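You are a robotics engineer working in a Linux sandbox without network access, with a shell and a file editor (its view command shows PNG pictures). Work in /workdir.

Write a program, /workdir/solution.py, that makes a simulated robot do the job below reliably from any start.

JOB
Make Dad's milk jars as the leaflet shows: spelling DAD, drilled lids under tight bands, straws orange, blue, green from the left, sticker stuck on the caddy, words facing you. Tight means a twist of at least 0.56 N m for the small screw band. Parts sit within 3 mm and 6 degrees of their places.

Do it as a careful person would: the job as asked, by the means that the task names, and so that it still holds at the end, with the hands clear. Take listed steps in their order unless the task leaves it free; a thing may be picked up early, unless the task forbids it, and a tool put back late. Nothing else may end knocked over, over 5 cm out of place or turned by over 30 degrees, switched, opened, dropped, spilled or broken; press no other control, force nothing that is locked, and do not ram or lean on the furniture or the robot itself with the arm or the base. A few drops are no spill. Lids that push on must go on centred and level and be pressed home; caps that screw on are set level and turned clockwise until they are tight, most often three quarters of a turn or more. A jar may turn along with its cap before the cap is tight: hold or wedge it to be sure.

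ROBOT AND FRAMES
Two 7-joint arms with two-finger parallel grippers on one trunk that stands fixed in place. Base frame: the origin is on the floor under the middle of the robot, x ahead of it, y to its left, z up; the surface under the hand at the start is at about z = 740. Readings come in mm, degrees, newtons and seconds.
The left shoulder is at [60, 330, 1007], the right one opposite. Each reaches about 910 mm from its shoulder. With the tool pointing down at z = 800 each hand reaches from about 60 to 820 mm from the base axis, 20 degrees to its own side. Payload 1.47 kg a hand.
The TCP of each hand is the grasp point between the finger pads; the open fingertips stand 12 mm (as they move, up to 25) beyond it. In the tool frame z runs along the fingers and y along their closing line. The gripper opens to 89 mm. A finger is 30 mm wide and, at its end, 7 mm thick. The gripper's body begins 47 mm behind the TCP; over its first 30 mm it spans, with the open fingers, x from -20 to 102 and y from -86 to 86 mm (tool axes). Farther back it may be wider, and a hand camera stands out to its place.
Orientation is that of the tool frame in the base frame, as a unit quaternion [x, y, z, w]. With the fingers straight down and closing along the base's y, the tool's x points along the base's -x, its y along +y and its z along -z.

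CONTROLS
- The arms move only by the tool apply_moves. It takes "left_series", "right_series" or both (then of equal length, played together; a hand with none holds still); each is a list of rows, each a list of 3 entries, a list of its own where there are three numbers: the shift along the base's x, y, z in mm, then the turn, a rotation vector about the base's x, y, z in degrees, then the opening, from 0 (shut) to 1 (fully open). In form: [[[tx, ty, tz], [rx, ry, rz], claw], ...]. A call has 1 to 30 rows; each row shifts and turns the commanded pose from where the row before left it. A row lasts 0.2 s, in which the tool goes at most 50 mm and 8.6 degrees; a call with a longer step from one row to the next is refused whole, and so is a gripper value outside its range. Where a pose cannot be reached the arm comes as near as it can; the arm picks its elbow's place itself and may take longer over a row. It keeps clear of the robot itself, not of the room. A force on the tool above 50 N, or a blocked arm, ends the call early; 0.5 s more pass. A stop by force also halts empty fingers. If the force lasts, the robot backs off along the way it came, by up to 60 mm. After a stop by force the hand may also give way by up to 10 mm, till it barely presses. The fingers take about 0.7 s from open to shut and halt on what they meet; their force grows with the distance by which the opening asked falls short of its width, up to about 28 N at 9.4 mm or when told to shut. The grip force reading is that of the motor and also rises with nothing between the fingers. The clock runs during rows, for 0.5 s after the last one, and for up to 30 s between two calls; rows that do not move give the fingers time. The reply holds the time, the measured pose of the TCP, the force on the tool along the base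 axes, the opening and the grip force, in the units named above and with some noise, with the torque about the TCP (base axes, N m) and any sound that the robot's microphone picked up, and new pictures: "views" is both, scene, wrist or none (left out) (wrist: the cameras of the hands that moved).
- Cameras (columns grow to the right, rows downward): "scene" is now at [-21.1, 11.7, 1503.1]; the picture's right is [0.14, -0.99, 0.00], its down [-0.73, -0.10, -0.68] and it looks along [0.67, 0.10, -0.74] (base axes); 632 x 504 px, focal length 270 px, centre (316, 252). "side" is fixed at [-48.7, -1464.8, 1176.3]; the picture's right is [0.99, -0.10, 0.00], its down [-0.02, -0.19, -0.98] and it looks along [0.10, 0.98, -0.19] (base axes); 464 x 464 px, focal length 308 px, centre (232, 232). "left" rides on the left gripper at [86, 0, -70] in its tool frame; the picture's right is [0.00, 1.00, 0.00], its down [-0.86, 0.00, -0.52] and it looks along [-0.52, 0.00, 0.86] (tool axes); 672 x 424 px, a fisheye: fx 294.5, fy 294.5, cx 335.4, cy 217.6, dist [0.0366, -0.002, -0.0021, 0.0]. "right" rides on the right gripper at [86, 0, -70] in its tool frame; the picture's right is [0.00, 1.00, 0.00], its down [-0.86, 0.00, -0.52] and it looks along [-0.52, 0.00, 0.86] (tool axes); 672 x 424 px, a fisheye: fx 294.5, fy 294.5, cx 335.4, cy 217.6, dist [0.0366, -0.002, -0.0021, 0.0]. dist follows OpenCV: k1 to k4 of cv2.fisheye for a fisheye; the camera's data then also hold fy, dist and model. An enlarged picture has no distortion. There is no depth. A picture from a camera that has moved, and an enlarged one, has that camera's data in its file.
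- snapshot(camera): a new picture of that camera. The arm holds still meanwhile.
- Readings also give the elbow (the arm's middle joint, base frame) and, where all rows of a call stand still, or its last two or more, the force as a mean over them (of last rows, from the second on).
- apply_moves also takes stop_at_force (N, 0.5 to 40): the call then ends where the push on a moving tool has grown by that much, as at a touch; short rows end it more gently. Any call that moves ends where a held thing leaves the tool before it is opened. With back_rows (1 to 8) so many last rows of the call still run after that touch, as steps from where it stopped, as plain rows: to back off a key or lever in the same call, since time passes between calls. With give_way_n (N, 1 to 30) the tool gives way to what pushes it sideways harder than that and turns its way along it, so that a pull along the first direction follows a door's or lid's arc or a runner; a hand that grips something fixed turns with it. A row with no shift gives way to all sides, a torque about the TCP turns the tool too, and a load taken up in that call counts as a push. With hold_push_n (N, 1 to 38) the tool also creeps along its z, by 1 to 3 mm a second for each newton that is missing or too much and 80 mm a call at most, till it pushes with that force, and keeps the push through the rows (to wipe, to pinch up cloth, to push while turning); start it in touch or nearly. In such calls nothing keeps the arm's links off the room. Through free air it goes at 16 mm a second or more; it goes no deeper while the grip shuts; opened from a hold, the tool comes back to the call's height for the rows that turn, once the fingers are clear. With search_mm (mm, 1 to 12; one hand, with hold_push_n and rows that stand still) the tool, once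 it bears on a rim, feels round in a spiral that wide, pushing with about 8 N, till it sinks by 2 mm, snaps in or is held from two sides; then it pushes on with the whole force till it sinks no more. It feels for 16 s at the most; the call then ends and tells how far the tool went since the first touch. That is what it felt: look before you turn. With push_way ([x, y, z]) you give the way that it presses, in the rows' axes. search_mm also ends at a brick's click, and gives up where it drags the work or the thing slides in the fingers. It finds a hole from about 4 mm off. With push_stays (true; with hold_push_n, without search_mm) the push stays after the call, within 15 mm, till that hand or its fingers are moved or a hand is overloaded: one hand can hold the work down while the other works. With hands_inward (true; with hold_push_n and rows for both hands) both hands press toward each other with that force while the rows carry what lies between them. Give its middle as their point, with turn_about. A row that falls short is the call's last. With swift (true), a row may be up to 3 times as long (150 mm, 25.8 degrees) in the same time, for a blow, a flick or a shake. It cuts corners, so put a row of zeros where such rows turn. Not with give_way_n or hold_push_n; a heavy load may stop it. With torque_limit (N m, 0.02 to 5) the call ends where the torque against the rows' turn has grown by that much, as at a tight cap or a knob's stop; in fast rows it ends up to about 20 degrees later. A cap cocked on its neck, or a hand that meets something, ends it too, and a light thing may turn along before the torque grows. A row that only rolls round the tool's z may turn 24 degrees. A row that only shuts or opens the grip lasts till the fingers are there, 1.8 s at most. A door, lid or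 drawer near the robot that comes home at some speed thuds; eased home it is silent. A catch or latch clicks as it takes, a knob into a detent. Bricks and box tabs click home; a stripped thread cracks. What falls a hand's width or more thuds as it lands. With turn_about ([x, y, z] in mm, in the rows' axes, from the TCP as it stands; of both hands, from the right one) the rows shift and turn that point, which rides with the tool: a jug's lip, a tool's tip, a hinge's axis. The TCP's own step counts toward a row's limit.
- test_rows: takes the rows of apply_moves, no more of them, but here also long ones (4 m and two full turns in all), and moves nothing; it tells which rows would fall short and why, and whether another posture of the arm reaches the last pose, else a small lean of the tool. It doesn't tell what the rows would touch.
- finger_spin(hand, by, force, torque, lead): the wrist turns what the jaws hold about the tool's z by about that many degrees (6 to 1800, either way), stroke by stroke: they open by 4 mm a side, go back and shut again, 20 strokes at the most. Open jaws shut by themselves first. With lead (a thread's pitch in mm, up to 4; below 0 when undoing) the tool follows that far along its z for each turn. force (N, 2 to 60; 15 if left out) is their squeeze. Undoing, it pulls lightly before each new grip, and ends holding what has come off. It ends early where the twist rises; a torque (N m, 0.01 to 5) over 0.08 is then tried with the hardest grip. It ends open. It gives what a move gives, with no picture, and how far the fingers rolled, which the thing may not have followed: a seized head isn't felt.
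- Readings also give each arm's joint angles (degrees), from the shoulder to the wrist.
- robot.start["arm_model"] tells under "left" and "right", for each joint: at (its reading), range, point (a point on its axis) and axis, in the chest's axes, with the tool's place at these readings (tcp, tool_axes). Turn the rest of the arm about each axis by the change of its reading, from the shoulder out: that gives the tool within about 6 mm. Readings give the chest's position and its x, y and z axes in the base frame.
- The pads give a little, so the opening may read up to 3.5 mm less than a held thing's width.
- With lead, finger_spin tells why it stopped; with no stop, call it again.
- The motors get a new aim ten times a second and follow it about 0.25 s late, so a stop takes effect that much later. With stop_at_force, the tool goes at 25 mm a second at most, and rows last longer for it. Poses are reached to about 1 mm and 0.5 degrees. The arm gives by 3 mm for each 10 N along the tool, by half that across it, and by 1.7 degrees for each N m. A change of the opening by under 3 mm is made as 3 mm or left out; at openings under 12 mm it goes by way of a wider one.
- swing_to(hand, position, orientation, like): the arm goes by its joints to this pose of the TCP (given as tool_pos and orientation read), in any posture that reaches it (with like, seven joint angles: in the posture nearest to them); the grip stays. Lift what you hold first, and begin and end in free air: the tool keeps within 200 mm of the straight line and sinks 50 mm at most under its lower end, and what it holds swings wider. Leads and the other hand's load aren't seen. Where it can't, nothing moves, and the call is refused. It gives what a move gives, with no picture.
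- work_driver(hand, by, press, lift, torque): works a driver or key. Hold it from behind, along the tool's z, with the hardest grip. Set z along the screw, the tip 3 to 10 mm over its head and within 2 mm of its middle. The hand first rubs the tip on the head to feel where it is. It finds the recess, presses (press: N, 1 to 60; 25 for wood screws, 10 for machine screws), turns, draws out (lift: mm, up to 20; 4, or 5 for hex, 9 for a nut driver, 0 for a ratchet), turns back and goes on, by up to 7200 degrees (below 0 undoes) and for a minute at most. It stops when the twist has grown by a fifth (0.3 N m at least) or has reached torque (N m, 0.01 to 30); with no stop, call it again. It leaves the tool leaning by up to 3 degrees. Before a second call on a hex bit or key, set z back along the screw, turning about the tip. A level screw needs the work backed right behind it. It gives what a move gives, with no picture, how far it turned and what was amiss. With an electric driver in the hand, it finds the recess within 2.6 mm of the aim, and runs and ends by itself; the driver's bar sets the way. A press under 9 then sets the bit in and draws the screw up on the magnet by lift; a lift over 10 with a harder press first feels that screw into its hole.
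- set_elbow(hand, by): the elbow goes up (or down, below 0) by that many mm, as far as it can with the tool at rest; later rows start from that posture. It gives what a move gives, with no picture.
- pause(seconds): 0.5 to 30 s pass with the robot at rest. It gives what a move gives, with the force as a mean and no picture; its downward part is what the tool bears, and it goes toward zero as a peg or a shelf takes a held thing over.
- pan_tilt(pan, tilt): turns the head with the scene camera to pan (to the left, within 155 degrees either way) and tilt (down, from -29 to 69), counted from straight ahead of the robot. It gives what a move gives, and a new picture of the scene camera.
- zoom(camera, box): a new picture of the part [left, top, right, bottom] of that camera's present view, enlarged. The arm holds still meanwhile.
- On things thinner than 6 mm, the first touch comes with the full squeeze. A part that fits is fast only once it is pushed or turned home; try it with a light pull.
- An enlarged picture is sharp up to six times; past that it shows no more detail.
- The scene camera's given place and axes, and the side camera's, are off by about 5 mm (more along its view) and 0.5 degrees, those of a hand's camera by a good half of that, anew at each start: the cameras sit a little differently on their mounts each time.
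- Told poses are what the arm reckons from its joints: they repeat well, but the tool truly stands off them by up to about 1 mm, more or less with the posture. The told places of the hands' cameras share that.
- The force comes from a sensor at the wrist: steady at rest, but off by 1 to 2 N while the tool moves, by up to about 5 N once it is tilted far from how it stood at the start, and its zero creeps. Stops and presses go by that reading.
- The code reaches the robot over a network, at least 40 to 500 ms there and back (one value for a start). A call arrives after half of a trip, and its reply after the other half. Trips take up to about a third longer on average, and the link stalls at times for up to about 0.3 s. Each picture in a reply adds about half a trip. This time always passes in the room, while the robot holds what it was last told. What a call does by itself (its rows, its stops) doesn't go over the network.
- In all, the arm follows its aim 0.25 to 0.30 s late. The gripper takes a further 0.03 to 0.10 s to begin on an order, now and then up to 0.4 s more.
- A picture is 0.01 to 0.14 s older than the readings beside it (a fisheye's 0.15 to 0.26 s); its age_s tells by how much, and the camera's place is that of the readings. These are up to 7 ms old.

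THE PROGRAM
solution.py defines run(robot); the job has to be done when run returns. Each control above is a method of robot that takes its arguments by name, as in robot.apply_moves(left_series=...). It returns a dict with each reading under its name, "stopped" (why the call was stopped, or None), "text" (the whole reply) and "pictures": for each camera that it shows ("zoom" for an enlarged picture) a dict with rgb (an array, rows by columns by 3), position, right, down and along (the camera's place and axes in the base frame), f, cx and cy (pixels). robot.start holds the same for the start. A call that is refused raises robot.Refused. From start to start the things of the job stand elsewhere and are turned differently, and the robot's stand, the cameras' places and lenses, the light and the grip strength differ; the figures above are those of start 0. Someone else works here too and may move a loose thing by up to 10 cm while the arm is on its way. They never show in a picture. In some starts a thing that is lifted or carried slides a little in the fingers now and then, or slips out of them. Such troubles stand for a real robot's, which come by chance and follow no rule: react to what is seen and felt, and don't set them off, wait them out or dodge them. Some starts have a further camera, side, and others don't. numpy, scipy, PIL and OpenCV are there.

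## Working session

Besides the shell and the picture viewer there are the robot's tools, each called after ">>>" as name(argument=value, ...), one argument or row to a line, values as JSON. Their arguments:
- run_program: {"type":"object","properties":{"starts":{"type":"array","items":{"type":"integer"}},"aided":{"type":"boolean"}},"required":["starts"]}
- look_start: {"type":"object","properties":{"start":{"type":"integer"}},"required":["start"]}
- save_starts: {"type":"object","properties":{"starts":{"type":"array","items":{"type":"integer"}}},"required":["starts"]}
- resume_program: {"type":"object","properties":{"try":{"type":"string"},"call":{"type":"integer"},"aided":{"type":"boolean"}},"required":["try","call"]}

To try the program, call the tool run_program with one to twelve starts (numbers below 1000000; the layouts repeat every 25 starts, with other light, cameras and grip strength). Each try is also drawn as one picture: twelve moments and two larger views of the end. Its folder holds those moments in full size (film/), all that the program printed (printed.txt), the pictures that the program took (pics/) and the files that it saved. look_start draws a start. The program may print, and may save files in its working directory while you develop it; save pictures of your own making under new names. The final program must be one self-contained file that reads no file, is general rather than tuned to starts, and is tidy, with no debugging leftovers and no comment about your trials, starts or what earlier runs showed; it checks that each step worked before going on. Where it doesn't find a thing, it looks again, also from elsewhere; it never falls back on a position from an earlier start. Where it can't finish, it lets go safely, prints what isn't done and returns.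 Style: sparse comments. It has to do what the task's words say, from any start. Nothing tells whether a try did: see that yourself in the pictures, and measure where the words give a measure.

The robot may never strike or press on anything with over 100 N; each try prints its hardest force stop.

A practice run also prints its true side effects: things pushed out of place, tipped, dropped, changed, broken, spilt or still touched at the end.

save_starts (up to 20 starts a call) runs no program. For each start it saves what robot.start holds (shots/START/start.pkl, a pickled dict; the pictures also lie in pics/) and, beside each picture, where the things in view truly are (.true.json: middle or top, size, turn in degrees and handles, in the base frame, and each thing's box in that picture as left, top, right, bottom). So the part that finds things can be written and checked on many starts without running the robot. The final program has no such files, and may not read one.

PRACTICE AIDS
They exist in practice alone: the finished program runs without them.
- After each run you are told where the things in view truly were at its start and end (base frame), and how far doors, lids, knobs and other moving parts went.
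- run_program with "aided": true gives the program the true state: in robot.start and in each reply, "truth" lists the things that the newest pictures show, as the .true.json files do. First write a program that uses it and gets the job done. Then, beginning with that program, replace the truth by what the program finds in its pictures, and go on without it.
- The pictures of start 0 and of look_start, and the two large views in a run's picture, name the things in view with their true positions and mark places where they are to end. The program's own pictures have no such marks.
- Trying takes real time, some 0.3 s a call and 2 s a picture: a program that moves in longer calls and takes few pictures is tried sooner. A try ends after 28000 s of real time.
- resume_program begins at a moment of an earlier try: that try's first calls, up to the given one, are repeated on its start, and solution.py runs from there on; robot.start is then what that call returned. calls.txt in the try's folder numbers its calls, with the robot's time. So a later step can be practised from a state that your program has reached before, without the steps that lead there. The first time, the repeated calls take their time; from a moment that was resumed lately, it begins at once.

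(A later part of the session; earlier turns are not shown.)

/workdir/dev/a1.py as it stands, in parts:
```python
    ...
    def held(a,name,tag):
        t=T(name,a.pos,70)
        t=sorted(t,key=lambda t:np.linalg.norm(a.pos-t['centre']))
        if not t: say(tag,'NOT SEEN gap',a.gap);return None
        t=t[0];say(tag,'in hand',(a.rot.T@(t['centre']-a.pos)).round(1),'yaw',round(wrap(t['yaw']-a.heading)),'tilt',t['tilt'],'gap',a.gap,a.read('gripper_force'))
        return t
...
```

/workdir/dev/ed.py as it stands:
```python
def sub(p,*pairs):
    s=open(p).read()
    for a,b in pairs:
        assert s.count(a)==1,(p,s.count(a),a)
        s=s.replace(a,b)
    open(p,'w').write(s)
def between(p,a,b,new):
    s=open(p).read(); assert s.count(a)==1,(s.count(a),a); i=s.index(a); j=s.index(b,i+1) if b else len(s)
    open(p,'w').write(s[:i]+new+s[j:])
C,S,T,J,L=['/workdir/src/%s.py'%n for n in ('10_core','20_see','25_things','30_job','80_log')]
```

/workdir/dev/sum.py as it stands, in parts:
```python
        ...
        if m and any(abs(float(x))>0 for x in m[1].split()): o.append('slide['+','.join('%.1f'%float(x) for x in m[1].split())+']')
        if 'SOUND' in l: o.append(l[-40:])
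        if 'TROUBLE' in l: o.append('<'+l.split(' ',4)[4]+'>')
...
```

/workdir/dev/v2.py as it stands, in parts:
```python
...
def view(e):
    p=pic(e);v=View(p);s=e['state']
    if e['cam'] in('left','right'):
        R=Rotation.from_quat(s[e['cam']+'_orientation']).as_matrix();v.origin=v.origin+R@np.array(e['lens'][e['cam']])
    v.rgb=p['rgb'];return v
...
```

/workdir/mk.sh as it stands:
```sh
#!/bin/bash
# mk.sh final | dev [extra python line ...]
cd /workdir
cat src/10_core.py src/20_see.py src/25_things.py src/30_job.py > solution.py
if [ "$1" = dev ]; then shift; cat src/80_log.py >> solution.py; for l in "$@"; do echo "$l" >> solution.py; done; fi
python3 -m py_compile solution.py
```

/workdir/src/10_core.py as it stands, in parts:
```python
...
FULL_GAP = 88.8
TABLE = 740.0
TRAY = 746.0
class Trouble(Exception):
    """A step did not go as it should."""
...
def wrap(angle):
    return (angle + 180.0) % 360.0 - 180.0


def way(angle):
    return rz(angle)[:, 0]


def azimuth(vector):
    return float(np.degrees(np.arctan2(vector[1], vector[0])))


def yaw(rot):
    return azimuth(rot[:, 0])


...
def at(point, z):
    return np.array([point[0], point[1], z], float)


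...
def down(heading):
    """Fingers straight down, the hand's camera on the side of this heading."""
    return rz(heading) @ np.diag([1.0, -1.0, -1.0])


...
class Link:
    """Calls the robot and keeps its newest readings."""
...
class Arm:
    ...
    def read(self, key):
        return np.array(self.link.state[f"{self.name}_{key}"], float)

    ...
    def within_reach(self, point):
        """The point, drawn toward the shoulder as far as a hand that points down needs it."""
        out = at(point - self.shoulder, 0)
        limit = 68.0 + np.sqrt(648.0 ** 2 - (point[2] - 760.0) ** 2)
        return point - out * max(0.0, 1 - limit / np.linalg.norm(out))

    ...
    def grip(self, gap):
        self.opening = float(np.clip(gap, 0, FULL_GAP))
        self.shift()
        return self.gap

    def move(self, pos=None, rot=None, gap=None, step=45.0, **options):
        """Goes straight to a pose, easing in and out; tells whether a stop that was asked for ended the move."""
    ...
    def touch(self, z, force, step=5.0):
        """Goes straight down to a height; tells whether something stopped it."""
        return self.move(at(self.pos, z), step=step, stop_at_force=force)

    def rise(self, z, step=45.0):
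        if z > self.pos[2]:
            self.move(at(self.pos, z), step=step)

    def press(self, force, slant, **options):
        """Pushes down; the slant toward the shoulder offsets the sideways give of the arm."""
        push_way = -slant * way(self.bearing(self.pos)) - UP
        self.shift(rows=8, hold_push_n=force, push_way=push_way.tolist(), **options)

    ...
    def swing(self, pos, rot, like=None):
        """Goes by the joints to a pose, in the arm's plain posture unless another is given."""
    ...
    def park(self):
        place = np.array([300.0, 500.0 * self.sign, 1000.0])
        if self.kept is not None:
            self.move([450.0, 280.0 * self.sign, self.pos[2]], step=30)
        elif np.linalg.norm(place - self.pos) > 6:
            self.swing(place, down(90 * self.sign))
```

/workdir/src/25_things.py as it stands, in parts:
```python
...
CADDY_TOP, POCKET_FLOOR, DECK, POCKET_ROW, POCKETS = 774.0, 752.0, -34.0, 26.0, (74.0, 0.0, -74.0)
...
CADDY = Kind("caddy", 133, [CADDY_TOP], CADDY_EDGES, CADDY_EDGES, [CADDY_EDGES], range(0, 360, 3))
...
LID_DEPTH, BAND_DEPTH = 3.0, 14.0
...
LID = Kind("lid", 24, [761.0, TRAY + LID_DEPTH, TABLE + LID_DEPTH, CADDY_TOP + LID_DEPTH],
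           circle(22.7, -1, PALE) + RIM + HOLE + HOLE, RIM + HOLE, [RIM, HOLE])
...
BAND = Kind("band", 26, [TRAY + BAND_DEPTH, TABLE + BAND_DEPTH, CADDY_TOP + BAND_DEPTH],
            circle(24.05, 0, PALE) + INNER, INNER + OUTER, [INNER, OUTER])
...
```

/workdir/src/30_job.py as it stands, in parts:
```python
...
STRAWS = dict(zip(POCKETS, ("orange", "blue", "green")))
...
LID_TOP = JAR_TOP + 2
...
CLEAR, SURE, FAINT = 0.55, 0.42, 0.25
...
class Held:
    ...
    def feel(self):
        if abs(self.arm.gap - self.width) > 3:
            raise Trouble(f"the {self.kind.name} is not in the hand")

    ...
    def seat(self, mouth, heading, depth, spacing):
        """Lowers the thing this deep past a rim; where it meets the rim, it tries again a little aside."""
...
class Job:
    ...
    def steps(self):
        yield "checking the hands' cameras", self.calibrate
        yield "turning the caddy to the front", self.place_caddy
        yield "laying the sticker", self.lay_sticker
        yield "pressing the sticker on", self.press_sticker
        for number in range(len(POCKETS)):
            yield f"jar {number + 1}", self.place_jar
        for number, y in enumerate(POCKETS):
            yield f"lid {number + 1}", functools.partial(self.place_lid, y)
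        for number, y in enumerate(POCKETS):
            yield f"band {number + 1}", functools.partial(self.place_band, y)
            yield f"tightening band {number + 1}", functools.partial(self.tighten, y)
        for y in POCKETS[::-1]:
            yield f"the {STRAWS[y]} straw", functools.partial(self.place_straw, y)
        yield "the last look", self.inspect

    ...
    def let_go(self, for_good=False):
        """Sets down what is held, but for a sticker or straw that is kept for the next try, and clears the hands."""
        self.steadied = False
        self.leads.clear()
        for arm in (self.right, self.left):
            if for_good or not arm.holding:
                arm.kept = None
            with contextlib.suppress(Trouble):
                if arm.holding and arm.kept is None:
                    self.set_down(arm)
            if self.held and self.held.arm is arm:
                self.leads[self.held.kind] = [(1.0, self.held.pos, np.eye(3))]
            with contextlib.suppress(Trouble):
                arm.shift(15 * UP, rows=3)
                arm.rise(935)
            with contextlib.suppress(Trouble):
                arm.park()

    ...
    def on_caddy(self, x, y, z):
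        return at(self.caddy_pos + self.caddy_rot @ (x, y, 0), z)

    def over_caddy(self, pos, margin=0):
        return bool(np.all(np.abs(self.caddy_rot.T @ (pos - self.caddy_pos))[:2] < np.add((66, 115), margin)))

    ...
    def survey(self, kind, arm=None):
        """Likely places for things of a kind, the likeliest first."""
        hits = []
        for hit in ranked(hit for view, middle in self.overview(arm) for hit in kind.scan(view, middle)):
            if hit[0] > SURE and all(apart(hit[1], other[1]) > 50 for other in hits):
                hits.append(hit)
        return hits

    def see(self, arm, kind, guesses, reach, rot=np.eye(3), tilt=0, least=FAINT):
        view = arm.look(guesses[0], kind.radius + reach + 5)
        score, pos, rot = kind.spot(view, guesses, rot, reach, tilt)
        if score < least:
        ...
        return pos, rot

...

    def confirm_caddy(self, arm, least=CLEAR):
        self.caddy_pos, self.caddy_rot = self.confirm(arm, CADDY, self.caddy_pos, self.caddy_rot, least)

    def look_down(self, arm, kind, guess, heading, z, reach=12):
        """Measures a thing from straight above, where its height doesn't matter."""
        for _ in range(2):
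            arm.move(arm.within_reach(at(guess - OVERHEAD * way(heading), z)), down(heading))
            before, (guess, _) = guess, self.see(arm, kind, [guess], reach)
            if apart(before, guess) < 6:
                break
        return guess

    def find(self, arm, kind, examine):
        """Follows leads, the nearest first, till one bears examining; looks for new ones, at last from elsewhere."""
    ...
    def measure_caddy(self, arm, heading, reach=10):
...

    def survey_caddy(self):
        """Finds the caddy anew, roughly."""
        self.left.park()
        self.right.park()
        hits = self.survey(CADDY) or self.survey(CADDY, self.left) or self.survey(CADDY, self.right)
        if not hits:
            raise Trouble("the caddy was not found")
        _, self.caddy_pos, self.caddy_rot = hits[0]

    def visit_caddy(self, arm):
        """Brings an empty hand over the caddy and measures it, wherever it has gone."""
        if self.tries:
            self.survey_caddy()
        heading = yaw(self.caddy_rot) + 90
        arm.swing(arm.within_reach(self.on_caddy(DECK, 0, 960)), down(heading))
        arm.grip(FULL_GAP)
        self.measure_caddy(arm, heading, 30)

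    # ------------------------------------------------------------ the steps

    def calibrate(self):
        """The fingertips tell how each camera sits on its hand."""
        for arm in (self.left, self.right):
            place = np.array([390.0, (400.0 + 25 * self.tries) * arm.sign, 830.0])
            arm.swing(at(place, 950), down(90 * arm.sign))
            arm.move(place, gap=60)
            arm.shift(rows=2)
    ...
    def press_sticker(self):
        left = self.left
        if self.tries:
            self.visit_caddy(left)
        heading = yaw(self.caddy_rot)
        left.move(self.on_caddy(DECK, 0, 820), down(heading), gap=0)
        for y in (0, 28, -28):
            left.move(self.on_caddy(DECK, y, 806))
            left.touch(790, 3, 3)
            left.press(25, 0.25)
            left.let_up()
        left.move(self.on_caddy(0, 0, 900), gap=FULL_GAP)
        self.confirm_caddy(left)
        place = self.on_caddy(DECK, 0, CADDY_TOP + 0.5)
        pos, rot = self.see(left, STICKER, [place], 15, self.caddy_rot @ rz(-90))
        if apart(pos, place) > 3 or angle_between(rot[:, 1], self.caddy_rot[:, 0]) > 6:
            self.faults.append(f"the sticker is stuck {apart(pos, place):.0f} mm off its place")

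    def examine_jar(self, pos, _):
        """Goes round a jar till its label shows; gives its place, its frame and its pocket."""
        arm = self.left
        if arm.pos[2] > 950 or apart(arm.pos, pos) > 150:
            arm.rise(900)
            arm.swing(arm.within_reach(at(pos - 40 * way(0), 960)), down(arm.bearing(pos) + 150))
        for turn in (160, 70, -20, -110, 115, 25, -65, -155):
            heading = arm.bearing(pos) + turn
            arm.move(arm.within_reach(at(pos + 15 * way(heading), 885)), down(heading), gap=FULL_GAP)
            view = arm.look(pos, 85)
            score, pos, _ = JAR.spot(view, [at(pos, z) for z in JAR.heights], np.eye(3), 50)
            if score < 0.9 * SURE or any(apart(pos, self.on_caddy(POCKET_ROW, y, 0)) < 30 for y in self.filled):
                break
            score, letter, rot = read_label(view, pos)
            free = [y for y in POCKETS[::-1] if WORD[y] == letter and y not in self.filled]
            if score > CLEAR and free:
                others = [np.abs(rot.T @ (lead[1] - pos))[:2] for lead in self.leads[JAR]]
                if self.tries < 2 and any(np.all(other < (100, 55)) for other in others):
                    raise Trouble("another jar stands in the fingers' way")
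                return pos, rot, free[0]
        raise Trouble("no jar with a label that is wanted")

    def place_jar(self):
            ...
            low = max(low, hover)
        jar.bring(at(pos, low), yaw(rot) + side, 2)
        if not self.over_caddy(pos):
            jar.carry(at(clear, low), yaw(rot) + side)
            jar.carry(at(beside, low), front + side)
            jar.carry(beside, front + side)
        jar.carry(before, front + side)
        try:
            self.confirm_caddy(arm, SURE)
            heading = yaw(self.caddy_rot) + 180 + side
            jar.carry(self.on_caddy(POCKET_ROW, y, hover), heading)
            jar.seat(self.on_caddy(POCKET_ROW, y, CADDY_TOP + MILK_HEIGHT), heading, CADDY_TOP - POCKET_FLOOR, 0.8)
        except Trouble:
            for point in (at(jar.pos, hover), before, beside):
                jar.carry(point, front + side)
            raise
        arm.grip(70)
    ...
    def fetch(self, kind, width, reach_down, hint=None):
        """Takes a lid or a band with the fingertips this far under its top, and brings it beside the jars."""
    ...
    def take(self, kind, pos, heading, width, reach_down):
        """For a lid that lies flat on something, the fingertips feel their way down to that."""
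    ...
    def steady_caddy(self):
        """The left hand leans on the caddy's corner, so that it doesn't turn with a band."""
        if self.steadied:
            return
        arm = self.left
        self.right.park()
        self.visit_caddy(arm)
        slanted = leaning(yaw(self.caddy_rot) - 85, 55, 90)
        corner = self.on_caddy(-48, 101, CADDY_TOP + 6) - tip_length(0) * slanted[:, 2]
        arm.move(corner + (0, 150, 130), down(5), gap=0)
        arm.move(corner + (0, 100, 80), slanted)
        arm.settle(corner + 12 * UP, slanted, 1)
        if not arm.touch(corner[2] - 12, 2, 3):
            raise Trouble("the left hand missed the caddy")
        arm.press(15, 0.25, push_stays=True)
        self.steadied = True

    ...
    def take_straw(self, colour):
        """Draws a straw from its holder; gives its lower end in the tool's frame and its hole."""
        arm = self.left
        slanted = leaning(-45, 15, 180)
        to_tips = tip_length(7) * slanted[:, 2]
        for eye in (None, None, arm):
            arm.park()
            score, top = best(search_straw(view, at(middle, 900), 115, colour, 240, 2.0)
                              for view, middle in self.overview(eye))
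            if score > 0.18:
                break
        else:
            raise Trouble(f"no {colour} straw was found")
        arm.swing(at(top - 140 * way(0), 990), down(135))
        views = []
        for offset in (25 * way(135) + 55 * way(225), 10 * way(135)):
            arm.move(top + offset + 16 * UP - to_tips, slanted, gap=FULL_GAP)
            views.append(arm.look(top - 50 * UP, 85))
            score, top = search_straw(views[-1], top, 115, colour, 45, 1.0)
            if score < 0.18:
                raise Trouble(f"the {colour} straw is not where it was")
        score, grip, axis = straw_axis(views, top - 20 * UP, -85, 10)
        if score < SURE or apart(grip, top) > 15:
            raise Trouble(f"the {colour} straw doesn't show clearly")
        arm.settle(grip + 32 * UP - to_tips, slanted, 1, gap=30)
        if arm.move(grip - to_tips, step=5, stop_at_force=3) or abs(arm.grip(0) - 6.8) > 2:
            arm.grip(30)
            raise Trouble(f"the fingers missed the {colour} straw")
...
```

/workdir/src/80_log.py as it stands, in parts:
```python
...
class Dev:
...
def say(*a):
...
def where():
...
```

```bash
cd /workdir && python3 - <<'E'
exec(open('/workdir/dev/ed.py').read())
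sub(J,("""            if score > CLEAR and free:
""","""            if score > CLEAR and free and abs(wrap(yaw(rot) - azimuth(view.origin - pos))) < 47:
"""),
("""    def look_down(self, arm, kind, guess, heading, z, reach=12):
""","""    def look_down(self, arm, kind, guess, heading, z, reach=25):
"""),
("""self.see(arm, kind, [guess], reach)
            if apart""","""self.see(arm, kind, [guess], reach, least=SURE)
            if apart"""),
("""    def confirm_caddy(self, arm, least=CLEAR):""","""    def confirm_caddy(self, arm, least=0.64):"""),
("""            left.touch(790, 3, 3)
""","""            if not left.touch(790, 3, 3):
                raise Trouble("the caddy's deck is not under the fingers")
"""),
("""        arm.press(15, 0.25, push_stays=True)""","""        arm.press(26, 0.25, push_stays=True)"""),
("if score > 0.18:","if score > 0.13:"),("if score < 0.18:","if score < 0.13:"),
)
between(J,"    def survey_caddy(self):","    # ------------------------------------------------------------ the steps",'''    def visit_caddy(self, arm):
        """Brings an empty hand over the caddy and measures it, wherever it has gone."""
        def examine(pos, rot):
            self.caddy_pos, self.caddy_rot = pos, rot
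            arm.swing(arm.within_reach(self.on_caddy(DECK, 0, 960)), down(yaw(rot) + 90))
            arm.grip(FULL_GAP)
            self.measure_caddy(arm, yaw(rot) + 90, 40)

        self.left.park()
        self.right.park()
        self.find(arm, CADDY, examine)
        self.leads[CADDY] = []

''')
E
grep -n "survey_caddy\|look_down\|visit_caddy" src/30_job.py; grep -h "survey caddy" runs/046*/say.txt | cut -d' ' -f5-9
```

```text
232:    def look_down(self, arm, kind, guess, heading, z, reach=25):
264:    def visit_caddy(self, arm):
293:        self.survey_caddy()
364:            self.visit_caddy(left)
411:            self.visit_caddy(left)
452:            self.visit_caddy(arm)
456:        pos = self.look_down(arm, JAR_FROM_ABOVE, pos, yaw(rot) + side, 885)
501:            return self.look_down(arm, kind, pos, heading, 880 if self.over_caddy(pos, 100) else 809)
529:            self.visit_caddy(arm)
531:        milk = self.look_down(arm, JAR_FROM_ABOVE, self.on_caddy(POCKET_ROW, y, POCKET_FLOOR + MILK_HEIGHT), 90, 897)
539:            pos = self.look_down(arm, LID, at(milk, LID_TOP), 90, 897, 20)
552:        self.visit_caddy(arm)
567:        lid = self.look_down(arm, LID, self.on_caddy(POCKET_ROW, y, LID_TOP), 90, 897)
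576:            top = self.look_down(arm, BAND, self.on_caddy(POCKET_ROW, y, LID_TOP + 4), 90, 897)
636:            self.visit_caddy(self.right)
0.80(533,26) 0.61(563,-20) 0.57(595,67) 0.53(474,-11) 0.50(811,-130)
0.78(527,-2) 0.64(504,44) 0.58(592,32) 0.55(462,-35) 0.50(823,-147)
0.68(424,-17) 0.61(480,-17) 0.51(424,-88) 0.49(823,-147) 0.49(546,-249)
0.66(415,-20) 0.66(465,-23) 0.50(823,-147) 0.49(546,-249) 0.49(824,-200)
0.70(660,11) 0.57(657,-44) 0.54(737,5) 0.52(669,79) 0.52(883,-233)
0.71(592,14) 0.57(663,5) 0.55(598,67) 0.52(522,20) 0.51(829,-73)
0.76(640,-67) 0.54(673,-106) 0.54(690,-17) 0.52(868,292) 0.51(587,-115)
0.76(601,32) 0.66(655,35) 0.58(595,109) 0.53(646,109) 0.51(604,-38)
0.72(607,-2) 0.58(595,50) 0.54(678,17) 0.53(657,-186) 0.52(536,-17)
0.72(427,0) 0.56(427,-73) 0.52(424,73) 0.51(657,-186) 0.50(836,371)
0.72(672,53) 0.63(684,103) 0.56(743,38) 0.53(720,-8) 0.52(601,67)
0.73(622,-5) 0.59(610,47) 0.54(690,14) 0.53(551,-20) 0.50(594,-308)
0.72(607,32) 0.57(595,-17) 0.56(678,17) 0.52(536,47) 0.51(814,393)
0.71(421,0) 0.65(474,-2) 0.54(418,-73) 0.52(421,73) 0.50(477,-70)
0.73(595,2) 0.63(649,0) 0.53(592,-67) 0.52(654,-189) 0.51(541,-239)
0.68(584,2) 0.56(657,11) 0.55(581,56) 0.51(513,-5) 0.51(521,-239)
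0.69(415,-5) 0.62(471,-8) 0.55(415,-79) 0.51(519,-59) 0.49(633,-349)
```

```bash
cd /workdir && python3 - <<'E'
exec(open('/workdir/dev/ed.py').read())
between(J,"    def visit_caddy(self, arm):","    # ------------------------------------------------------------ the steps",'''    def survey_caddy(self):
        """Finds the caddy anew, roughly."""
        self.left.park()
        self.right.park()
        hits = self.survey(CADDY) or self.survey(CADDY, self.left) or self.survey(CADDY, self.right)
        if not hits:
            raise Trouble("the caddy was not found")
        _, self.caddy_pos, self.caddy_rot = hits[0]

    def visit_caddy(self, arm):
        """Brings an empty hand over the caddy and measures it, wherever it has gone."""
        self.survey_caddy()
        heading = yaw(self.caddy_rot) + 90
        arm.swing(arm.within_reach(self.on_caddy(DECK, 0, 960)), down(heading))
        arm.grip(FULL_GAP)
        for reach in (85, 10):
            self.measure_caddy(arm, heading, reach)

''')
E
sed -n 490,660p src/30_job.py
```

```text
        arm.grip(70)
        arm.rise(890)
        self.filled.append(y)
        if len(self.filled) == len(POCKETS):
            arm.park()

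    def fetch(self, kind, width, reach_down, hint=None):
        """Takes a lid or a band with the fingertips this far under its top, and brings it beside the jars."""
        arm = self.right
        heading = (90, 90, 135, -135, 160)[self.tries]

        def examine(pos, _):
            if arm.pos[2] > 950:
                arm.swing(arm.within_reach(at(pos - 50 * way(0), 930)), down(heading))
            arm.move(arm.within_reach(at(pos - 35 * way(heading), 885)), down(heading), gap=FULL_GAP)
            pos, _ = self.see(arm, kind, [at(pos, z) for z in kind.heights], 40, least=SURE)
            return self.look_down(arm, kind, pos, heading, 880 if self.over_caddy(pos, 100) else 809)

        pos = self.find(arm, kind, examine)
        pos[2] = min(kind.heights, key=lambda z: abs(z - pos[2]))
        held = self.take(kind, pos, heading, width, reach_down)
        arm.rise(arm.pos[2] + 20, step=10)
        arm.rise(822)
        if not self.over_caddy(pos, 100):
            arm.move(self.on_caddy(POCKET_ROW, -200, arm.pos[2]), down(90), step=30)
        arm.rise(897)
        return held

    def take(self, kind, pos, heading, width, reach_down):
        """For a lid that lies flat on something, the fingertips feel their way down to that."""
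        arm = self.right
        flat = kind is LID and pos[2] in LID.heights[1:]
        grip = pos + (tip_length(width + 14) - LID_DEPTH if flat else tip_length(width) - reach_down) * UP
        arm.settle(grip + 25 * UP, down(heading), 0.5, gap=width + 14)
        if arm.touch(grip[2] - 5 * flat, 3, 2 if flat else 4):
            if arm.pos[2] > grip[2] + 2:
                raise Trouble(f"the fingers met something beside the {kind.name}")
            arm.shift(2.6 * UP)
        self.held = HeldRing(arm, kind, pos, width)
        return self.held

    def place_lid(self, y):
        arm = self.right
        if self.tries:
            self.visit_caddy(arm)
        lid = self.fetch(LID, 46.8, 5)
        milk = self.look_down(arm, JAR_FROM_ABOVE, self.on_caddy(POCKET_ROW, y, POCKET_FLOOR + MILK_HEIGHT), 90, 897)
        for _ in range(3):
            lid.look()
            lid.bring(at(milk, LID_TOP + 8), 90)
            lid.lower(LID_TOP - 5, 2)
            arm.grip(62)
            self.held = None
            arm.rise(890)
            pos = self.look_down(arm, LID, at(milk, LID_TOP), 90, 897, 20)
            if apart(pos, milk) < 1.1:
                return
            lid = self.take(LID, at(pos, LID_TOP), 90, 46.8, 4)
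            arm.rise(arm.pos[2] + 10, step=5)
        raise Trouble("the lid doesn't sit on the middle of its jar")

    def steady_caddy(self):
        """The left hand leans on the caddy's corner, so that it doesn't turn with a band."""
        if self.steadied:
            return
        arm = self.left
        self.right.park()
        self.visit_caddy(arm)
        slanted = leaning(yaw(self.caddy_rot) - 85, 55, 90)
        corner = self.on_caddy(-48, 101, CADDY_TOP + 6) - tip_length(0) * slanted[:, 2]
        arm.move(corner + (0, 150, 130), down(5), gap=0)
        arm.move(corner + (0, 100, 80), slanted)
        arm.settle(corner + 12 * UP, slanted, 1)
        if not arm.touch(corner[2] - 12, 2, 3):
            raise Trouble("the left hand missed the caddy")
        arm.press(26, 0.25, push_stays=True)
        self.steadied = True

    def place_band(self, y):
        arm = self.right
        self.steady_caddy()
        band = self.fetch(BAND, 51.2, 10.7)
        lid = self.look_down(arm, LID, self.on_caddy(POCKET_ROW, y, LID_TOP), 90, 897)
        band.seat(at(lid, LID_TOP + BAND_DEPTH), 90, 7.5, 0.4)
        self.turned = 0.0

    def tighten(self, y):
        arm = self.right
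        if self.tries:
            self.steady_caddy()
            arm.swing(self.on_caddy(POCKET_ROW, y, 930), down(90))
            top = self.look_down(arm, BAND, self.on_caddy(POCKET_ROW, y, LID_TOP + 4), 90, 897)
            self.take(BAND, top, 90, 51.2, 10.7).lower(LID_TOP - 2, 3)
        try:
            rolled, twist = arm.spin(720, 0.8)
            self.turned += rolled
            if twist and self.turned < 200:
                self.turned -= arm.spin(-self.turned - 30, 0.8)[0]
                raise Trouble("the band jammed on its thread")
            if twist < TIGHT:
                raise Trouble("the band isn't tight")
            # The jar turns with the band as far as its pocket lets it: then back to the middle of its play.
            slack = arm.read("torque")[2]
            arm.grip(0)
            for _ in range(14):
                arm.shift(turn=-1.5)
                if arm.read("torque")[2] - slack > 0.3:
                    break
            arm.shift(turn=7.2, rows=2)
        finally:
            arm.grip(66)
            self.held = None
        arm.rise(900)

    def take_straw(self, colour):
        """Draws a straw from its holder; gives its lower end in the tool's frame and its hole."""
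        arm = self.left
        slanted = leaning(-45, 15, 180)
        to_tips = tip_length(7) * slanted[:, 2]
        for eye in (None, None, arm):
            arm.park()
            score, top = best(search_straw(view, at(middle, 900), 115, colour, 240, 2.0)
                              for view, middle in self.overview(eye))
            if score > 0.13:
                break
        else:
            raise Trouble(f"no {colour} straw was found")
        arm.swing(at(top - 140 * way(0), 990), down(135))
        views = []
        for offset in (25 * way(135) + 55 * way(225), 10 * way(135)):
            arm.move(top + offset + 16 * UP - to_tips, slanted, gap=FULL_GAP)
            views.append(arm.look(top - 50 * UP, 85))
            score, top = search_straw(views[-1], top, 115, colour, 45, 1.0)
            if score < 0.13:
                raise Trouble(f"the {colour} straw is not where it was")
        score, grip, axis = straw_axis(views, top - 20 * UP, -85, 10)
        if score < SURE or apart(grip, top) > 15:
            raise Trouble(f"the {colour} straw doesn't show clearly")
        arm.settle(grip + 32 * UP - to_tips, slanted, 1, gap=30)
        if arm.move(grip - to_tips, step=5, stop_at_force=3) or abs(arm.grip(0) - 6.8) > 2:
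            arm.grip(30)
            raise Trouble(f"the fingers missed the {colour} straw")
        arm.kept = arm.rot.T @ (grip - (STRAW_LENGTH - 20) * axis - arm.pos)
        arm.move(arm.pos + 45 * axis, step=10)
        arm.move(arm.pos + (-90, 0, 60), step=25)

    def place_straw(self, y):
        arm = self.left
        if self.steadied:
            self.let_go()
        if self.tries:
            self.visit_caddy(self.right)
            self.right.park()
            if arm.kept is None and self.straw_stands(y):
                return
        if arm.kept is None:
            self.take_straw(STRAWS[y])
        slanted = leaning(-80, 15, 180)
        hole = self.on_caddy(POCKET_ROW, y, LID_TOP)
        arm.move(self.on_caddy(POCKET_ROW, 200, LID_TOP + 25) - slanted @ arm.kept, slanted, step=30)
        arm.move(hole + 22 * UP - slanted @ arm.kept, step=30)
        for _ in range(8):
            hole, place, axis = self.sight_straw(hole)
            turn = turning(axis, UP)
            arm.settle(hole + turn @ (arm.pos - place), turn @ arm.rot, 0.4, arm.rot.T @ (place - arm.pos))
            if apart(hole, place) < 1.5 and angle_between(axis, UP) < 1.5:
                above = arm.pos
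                if not (arm.touch(above[2] - 14, 1.5) or arm.touch(above[2] - 32, 1.5, 1.5)):
                    break
                arm.move(above)
        else:
```

```bash
cd /workdir && python3 - <<'E'
exec(open('/workdir/dev/ed.py').read())
between(J,"    def fetch(self, kind","        held = self.take(kind, pos, heading",'''    def fetch(self, kind, width, reach_down, y, on_jar):
        """Takes a lid or a band and brings it beside the jars; a failed try may have left it on its jar, at these heights."""
        arm = self.right
        heading = (90, 90, 135, -135, 160)[self.tries]

        def examine(pos, _, heights=kind.heights):
            if arm.pos[2] > 950:
                arm.swing(arm.within_reach(at(pos - 50 * way(0), 930)), down(heading))
            arm.move(arm.within_reach(at(pos - 35 * way(heading), 890)), down(heading), gap=FULL_GAP)
            pos, _ = self.see(arm, kind, [at(pos, z) for z in heights], 40, least=CLEAR)
            pos = self.look_down(arm, kind, pos, heading, 890 if self.over_caddy(pos, 100) else 809)
            return at(pos, min(heights, key=lambda z: abs(z - pos[2])))

        pos = None
        if self.tries:
            with contextlib.suppress(Trouble):
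                pos = examine(self.on_caddy(POCKET_ROW, y, 0), None, on_jar)
        if pos is None:
            pos = self.find(arm, kind, examine)
''')
sub(J,('''        """For a lid that lies flat on something, the fingertips feel their way down to that."""''','''        """The fingertips go this far under the top; for a lid that lies flat, they feel their way down."""'''),
("flat = kind is LID and pos[2] in LID.heights[1:]","flat = pos[2] - LID_DEPTH in (TABLE, TRAY, CADDY_TOP)"),
("self.fetch(LID, 46.8, 5)","self.fetch(LID, 46.8, 5, y, [LID_TOP])"),
("self.fetch(BAND, 51.2, 10.7)","self.fetch(BAND, 51.2, 10.7, y, LID_TOP + np.arange(6, 16, 2))"),
("at(milk, LID_TOP), 90, 897, 20)","at(milk, LID_TOP), 90, 897)"),
("    def look_down(self, arm, kind, guess, heading, z, reach=25):","    def look_down(self, arm, kind, guess, heading, z):"),
("self.see(arm, kind, [guess], reach, least=SURE)","self.see(arm, kind, [guess], 25, least=SURE)"),
("""        self.right.park()
        self.visit_caddy(arm)
        slanted""","""        self.visit_caddy(arm)
        slanted"""),
("""        if self.steadied:
            self.let_go()
        if self.tries:
            self.visit_caddy(self.right)
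            self.right.park()
""","""        if self.tries:
            self.leave_caddy()
"""),
("""    def take_straw(self, colour):
        \"\"\"Draws a straw from its holder; gives its lower end in the tool's frame and its hole.\"\"\"
""","""    def leave_caddy(self):
        if self.steadied:
            self.let_go()
        self.visit_caddy(self.right)
        self.right.park()

    def take_straw(self, colour):
        \"\"\"Draws a straw from its holder and keeps where its lower end is in the tool's frame.\"\"\"
"""),
("""        for y in POCKETS[::-1]:
            yield f"the {STRAWS""","""        yield "letting go of the caddy", self.leave_caddy
        for y in POCKETS[::-1]:
            yield f"the {STRAWS"""),
("[(1.0, self.held.pos, np.eye(3))]","[(1.0, at(self.held.pos, self.held.kind.heights[0]), np.eye(3))]"),
("self.confirm_caddy(arm, SURE)","self.confirm_caddy(arm, CLEAR - 0.05)"),
)
E
grep -n "CLEAR\|0.64" src/30_job.py; grep -n "place_lid.*\(look_down\|lower\|grip\)" runs/046_start102/moves.txt | cut -c1-150 | head -12
```

```text
12:CLEAR, SURE, FAINT = 0.55, 0.42, 0.25
230:    def confirm_caddy(self, arm, least=0.64):
448:            if score > CLEAR and free and abs(wrap(yaw(rot) - azimuth(view.origin - pos))) < 47:
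483:            self.confirm_caddy(arm, CLEAR - 0.05)
506:            pos, _ = self.see(arm, kind, [at(pos, z) for z in heights], 40, least=CLEAR)
277:#277 432.7 place_lid.fetch.examine.look_down apply_moves r n3 d[  5.23 -39.08 -75.8 ] r[ 0.16 -0.16 -0.  ] g88.8  -> [647.5, -434.5, 808.9] F [0.6
278:#278 433.9 place_lid.fetch.examine.look_down.see pause r  {'seconds': 0.5} -> [647.2, -434.2, 808.9] F [0.8, -0.2, -0.8] T [0.02, 0.14, -0.01] g 8
279:#279 433.9 place_lid.fetch.examine.look_down.see zoom r  {'camera': 'right'}
291:#291 451.9 place_lid.look_down apply_moves r n7 d[ -1.09 196.     0.  ] r[-0.  0.  0.] g0.0  -> [453.9, -7.5, 896.8] F [1.0, -0.3, 0.0] T [0.04, 0
292:#292 453.1 place_lid.look_down.see pause r  {'seconds': 0.5} -> [454.7, -7.4, 896.2] F [0.6, 0.1, -0.6] T [-0.01, 0.09, -0.01] g 46.8 j [ 18  13  
293:#293 453.1 place_lid.look_down.see zoom r  {'camera': 'right'}
302:#302 463.9 place_lid.lower apply_moves r n10 d[  0.   0. -13.] r[0. 0. 0.] g0.0 {'stop_at_force': 2} -> [455.1, 70.2, 867.0] F [0.6, -0.2, -0.4] T
305:#305 467.3 place_lid.look_down apply_moves r n3 d[  0.71 -78.46   7.  ] r[ 0.24  0.08 -0.  ] g62.0  -> [455.8, -8.7, 897.0] F [0.4, -0.2, -0.8] T 
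306:#306 468.5 place_lid.look_down.see pause r  {'seconds': 0.5} -> [455.8, -8.4, 896.9] F [0.4, -0.2, -0.8] T [0.03, 0.07, -0.01] g 62.5 j [ 18  13  
307:#307 468.5 place_lid.look_down.see zoom r  {'camera': 'right'}
311:#311 474.7 place_lid.fetch.examine.look_down apply_moves r n3 d[  4.77 -38.56 -76.4 ] r[-0.41  0.24 -0.  ] g88.8  -> [649.8, -341.4, 808.7] F [0.5
312:#312 475.8 place_lid.fetch.examine.look_down.see pause r  {'seconds': 0.5} -> [649.7, -341.3, 809.0] F [0.6, -0.2, -0.5] T [0.04, 0.1, 0.0] g 88.5
```

```bash
cd /workdir && python3 - <<'E'
exec(open('/workdir/dev/ed.py').read())
sub(J,("least=0.64","least=CLEAR"),("self.confirm_caddy(arm, CLEAR - 0.05)","self.confirm_caddy(arm, SURE)"))
E
awk '{print $3,$4,$5,$6,$7,$8,$9,$10}' runs/046_start102/moves.txt | sed -n '160,190p;270,304p;395,440p' | grep -v "pause\|zoom" | cut -c1-100; grep -n "straw" runs/046_start102/moves.txt | grep -v "pause\|zoom" | cut -c1-120 | head -22
```

```text
place_jar.carry apply_moves l n6 d[71.64 0.3 -0.1 ]
place_jar.seat.bring apply_moves l n1 d[-0.11 -0.19 -0.2 ]
place_jar.seat.bring apply_moves l n1 d[-0.01 0.21 -4.7 ]
place_jar.seat.bring apply_moves l n1 d[-0.21 0.31 -0.5 ]
place_jar.seat.lower apply_moves l n23 d[ 0. 0. -30.5]
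place_jar apply_moves l n1 d[0. 0. 0.] r[0.
place_jar apply_moves l n3 d[ 0. 0. 67.7]
place_jar.examine_jar apply_moves l n1 d[ 0. 0. 10.]
place_jar.examine_jar swing_to l {'hand': 'left', 'position': [566.2729000685493, 236.87993219761958
place_jar.examine_jar apply_moves l n3 d[ 26.14 9.41 -75.4
place_jar.look_down apply_moves l n11 d[ 17.45 -89.34 0.3
place_jar apply_moves l n3 d[ -3.86 78.44 -10.3
place_jar apply_moves l n18 d[ 0. 0. -58.4]
place_jar.__init__ apply_moves l n1 d[0. 0. 0.] r[0.
place_jar.bring apply_moves l n2 d[ 0.3 0.01 18.
place_jar.carry apply_moves l n13 d[-165.9 -0.54 0.4 ]
place_lid.fetch.examine swing_to r {'hand': 'right', 'position': [592.1121916506808, -359.7753166458
place_lid.fetch.examine apply_moves r n3 d[ 50. -35. -45.]
place_lid.fetch.examine.look_down apply_moves r n3 d[ 5.23 -39.08 -75.8
place_lid.fetch.take apply_moves r n3 d[ 0.26 78.03 -4.88]
place_lid.fetch.take apply_moves r n10 d[ 0. 0. -25.58]
place_lid.fetch.take.__init__.__init__ apply_moves r n1 d[0. 0. 0.] r[0.
place_lid.fetch apply_moves r n3 d[ 0. 0. 20.]
place_lid.fetch apply_moves r n1 d[ 0. 0. 23.1]
place_lid.fetch apply_moves r n13 d[-192.16 151.96 0. ]
place_lid.fetch apply_moves r n3 d[ 0. 0. 75.]
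place_lid.look_down apply_moves r n7 d[ -1.09 196. 0.
place_lid.bring apply_moves r n7 d[ 0.15 77.11 -21.4
place_lid.bring apply_moves r n1 d[0.45 0.21 0.1 ]
place_lid.bring apply_moves r n1 d[0.45 0.21 0.1 ]
place_lid.bring apply_moves r n1 d[-0.35 0.11 -0.1 ]
place_lid.lower apply_moves r n10 d[ 0. 0. -13.]
place_lid apply_moves r n1 d[0. 0. 0.] r[0.
place_lid apply_moves r n1 d[ 0. 0. 23.]
place_band.fetch.examine.look_down apply_moves r n3 d[ 6.13 -38.2 -75.7
place_band.fetch.take apply_moves r n3 d[ -0.59 78.21 -13.23]
place_band.fetch.take apply_moves r n1 d[-0.49 -0.19 0.47] r[0.
place_band.fetch.take apply_moves r n1 d[ 0.71 -0.49 0.27]
place_band.fetch.take apply_moves r n10 d[ 0. 0. -25.43]
place_band.fetch.take.__init__.__init__ apply_moves r n1 d[0. 0. 0.] r[0.
place_band.fetch apply_moves r n3 d[ 0. 0. 20.]
place_band.fetch apply_moves r n2 d[ 0. 0. 30.1]
place_band.fetch apply_moves r n16 d[-278.85 152.95 0. ]
place_band.fetch apply_moves r n3 d[ 0. 0. 75.]
place_band.look_down apply_moves r n7 d[ -1.83 195.99 0.
place_band.seat.bring apply_moves r n6 d[ 2. 78.24 -13.8
place_band.seat.bring apply_moves r n1 d[-0.5 -0.06 -5. ]
place_band.seat.bring apply_moves r n1 d[ 0.5 -0.16 0.1
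place_band.seat.bring apply_moves r n1 d[-0.4 -0.26 -0.1 ]
place_band.seat.bring apply_moves r n1 d[-0.5 1.14 0.1 ]
place_band.seat.lower apply_moves r n13 d[ 0. 0. -16.5]
tighten finger_spin r {'hand': 'right', 'by': 720, 'force':
tighten apply_moves r n1 d[0. 0. 0.] r[0.
tighten apply_moves r n1 d[0. 0. 0.] r[
tighten apply_moves r n1 d[0. 0. 0.] r[
tighten apply_moves r n2 d[0. 0. 0.] r[0.
tighten apply_moves r n1 d[0. 0. 0.] r[0.
tighten apply_moves r n2 d[ 0. 0. 38.4]
place_band.fetch.examine apply_moves r n30 d[ 270.96 -363.4 -14.65]
place_band.fetch.examine apply_moves r n3 d[ 6.46 -8.67 -0.35]
place_band.fetch.examine.look_down apply_moves r n3 d[ 5.75 -38.66 -75.9
511:#511 846.0 place_straw.let_go apply_moves r n3 d[ 0.  0. 15.] r[0. 0. 0.] g66.0  -> [453.9, -79.5, 915.5] F [0.5, -0
512:#512 846.9 place_straw.let_go apply_moves r n1 d[ 0.  0. 20.] r[0. 0. 0.] g66.0  -> [453.8, -79.2, 935.1] F [0.6, -0
513:#513 849.2 place_straw.let_go swing_to r  {'hand': 'right', 'position': [300.0, -500.0, 1000.0]} -> [299.7, -500.3, 
514:#514 850.5 place_straw.let_go apply_moves l n3 d[ 0.  0. 15.] r[0. 0. 0.] g0.0  -> [376.6, 115.6, 802.9] F [0.9, -0.
515:#515 852.1 place_straw.let_go apply_moves l n5 d[  0.    0.  132.1] r[0. 0. 0.] g0.0  -> [377.1, 115.9, 935.1] F [1.
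516:#516 855.1 place_straw.let_go swing_to l  {'hand': 'left', 'position': [300.0, 500.0, 1000.0]} -> [299.6, 500.0, 999
520:#520 859.1 place_straw.take_straw swing_to l  {'hand': 'left', 'position': [606.0, 372.0, 990.0]} -> [605.5, 373.2, 
521:#521 860.7 place_straw.take_straw apply_moves l n4 d[ 78.91 -16.69 -50.15] r[-10.61 -10.61  -0.  ] g88.8  -> [684.6,
524:#524 864.1 place_straw.take_straw apply_moves l n3 d[52.91 32.49 -0.45] r[-0.1   0.11  0.19] g88.8  -> [738.1, 387.5
527:#527 867.0 place_straw.take_straw apply_moves l n1 d[ 6.64 -7.61 -4.35] r[-0.1  -0.05 -0.31] g30.0  -> [744.3, 379.9
529:#529 870.8 place_straw.take_straw apply_moves l n10 d[  0.34   0.09 -31.15] r[0. 0. 0.] g30.0 {'stop_at_force': 3} -
530:#530 872.0 place_straw.take_straw apply_moves l n1 d[0. 0. 0.] r[0. 0. 0.] g0.0  -> [744.3, 379.6, 904.1] F [0.4, 0.
531:#531 874.1 place_straw.take_straw apply_moves l n7 d[-0.03  0.1  45.  ] r[0. 0. 0.] g0.0  -> [743.9, 380.0, 949.2] F
532:#532 876.1 place_straw.take_straw apply_moves l n7 d[-90.   0.  60.] r[0. 0. 0.] g0.0  -> [654.1, 380.3, 1009.0] F [
533:#533 879.6 place_straw apply_moves l n14 d[-203.49 -179.11   19.01] r[  0.21  -0.24 -34.75] g0.0  -> [450.6, 200.4, 
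534:#534 883.8 place_straw apply_moves l n14 d[   1.83 -273.99   -3.  ] r[0. 0. 0.] g0.0  -> [452.2, -72.7, 1025.4] F [0
538:#538 886.6 place_straw apply_moves l n1 d[-0.99 -0.72 -0.02] r[-0.18  0.02 -0.  ] g0.0  -> [451.0, -73.9, 1025.3] F 
542:#542 889.3 place_straw apply_moves l n1 d[-0.01  0.48 -0.03] r[-0.24  0.02 -0.  ] g0.0  -> [451.2, -73.0, 1025.2] F 
544:#544 891.3 place_straw apply_moves l n1 d[-0.32  0.64  0.04] r[0. 0. 0.] g0.0  -> [451.1, -73.1, 1025.2] F [0.3, 0.0
546:#546 893.3 place_straw apply_moves l n1 d[-0.22  0.64  0.04] r[0. 0. 0.] g0.0  -> [451.1, -71.7, 1025.0] F [0.3, 0.1
548:#548 895.3 place_straw apply_moves l n1 d[-0.12 -0.66  0.14] r[0. 0. 0.] g0.0  -> [451.1, -73.2, 1025.2] F [0.5, 0.0
549:#549 896.9 place_straw apply_moves l n5 d[  0.   0. -14.] r[0. 0. 0.] g0.0 {'stop_at_force': 1.5} -> [450.6, -73.2, 
```

```bash
cd /workdir && python3 - <<'E'
exec(open('/workdir/dev/ed.py').read())
sub(J,("""            arm.move(self.on_caddy(POCKET_ROW, -200, arm.pos[2]), down(90), step=30)
        arm.rise(897)
""","""            arm.move(self.on_caddy(POCKET_ROW, -200, arm.pos[2]), down(90), step=30)
        held.feel()
        arm.rise(897)
"""))
E
cat > dev/inj.py <<'E'
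PLANS = [
 {('jar 2','place_jar.carry',1):'drop', ('lid 1','place_lid.bring',1):'drop', ('band 2','place_band.fetch',3):'drop', ('the green straw','place_straw.take_straw',6):'drop'},
 {('jar 1','place_jar.carry',4):'drop', ('lid 2','place_lid.fetch',1):'drop', ('band 1','place_band.seat.bring',1):'drop', ('the blue straw','place_straw',2):'raise'},
 {('laying the sticker','lay_sticker',3):'raise', ('lid 3','place_lid.fetch',3):'drop', ('band 3','place_band.fetch',2):'drop', ('tightening band 1','tighten',1):'raise'},
 {('jar 3','place_jar.seat.bring',1):'drop', ('lid 1','place_lid.look_down',1):'drop', ('band 2','place_band.look_down',1):'drop', ('the orange straw','place_straw',4):'drop'}]
_c2 = Link.call; _cnt = {}
def _inj(self, control, **k):
    r = _c2(self, control, **k)
    if control == 'apply_moves' and Dev.job:
        if not hasattr(Dev, 'plan'): Dev.plan = globals().get('PLAN') or PLANS[int(self.robot.start['pictures']['scene']['rgb'].sum()) % len(PLANS)]; say('PLAN', Dev.plan)
        key = (Dev.step, where()); _cnt[key] = _cnt.get(key, 0) + 1
        act = Dev.plan.get(key + (_cnt[key],))
        if act:
            h = 'left' if 'left_series' in k else 'right'; say('INJECT', act, key, r[h + '_tool_pos'])
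            if act == 'raise': raise Trouble('injected')
            for g, n in ((r[h + '_finger_gap'] + 10, 4), (0, 5)): r = _c2(self, 'apply_moves', **{h + '_series': [[[0, 0, 0], [0, 0, 0], g / FULL_GAP]] * n})
    return r
Link.call = _inj
E
sed -i "s/        if 'SOUND' in l/        if 'INJECT' in l: o.append('!!'+l.split('INJECT ')[1].split(' ')[0])\n        if 'SOUND' in l/" dev/sum.py
./mk.sh dev "$(cat dev/inj.py)" && echo ok
```

```text
ok
```

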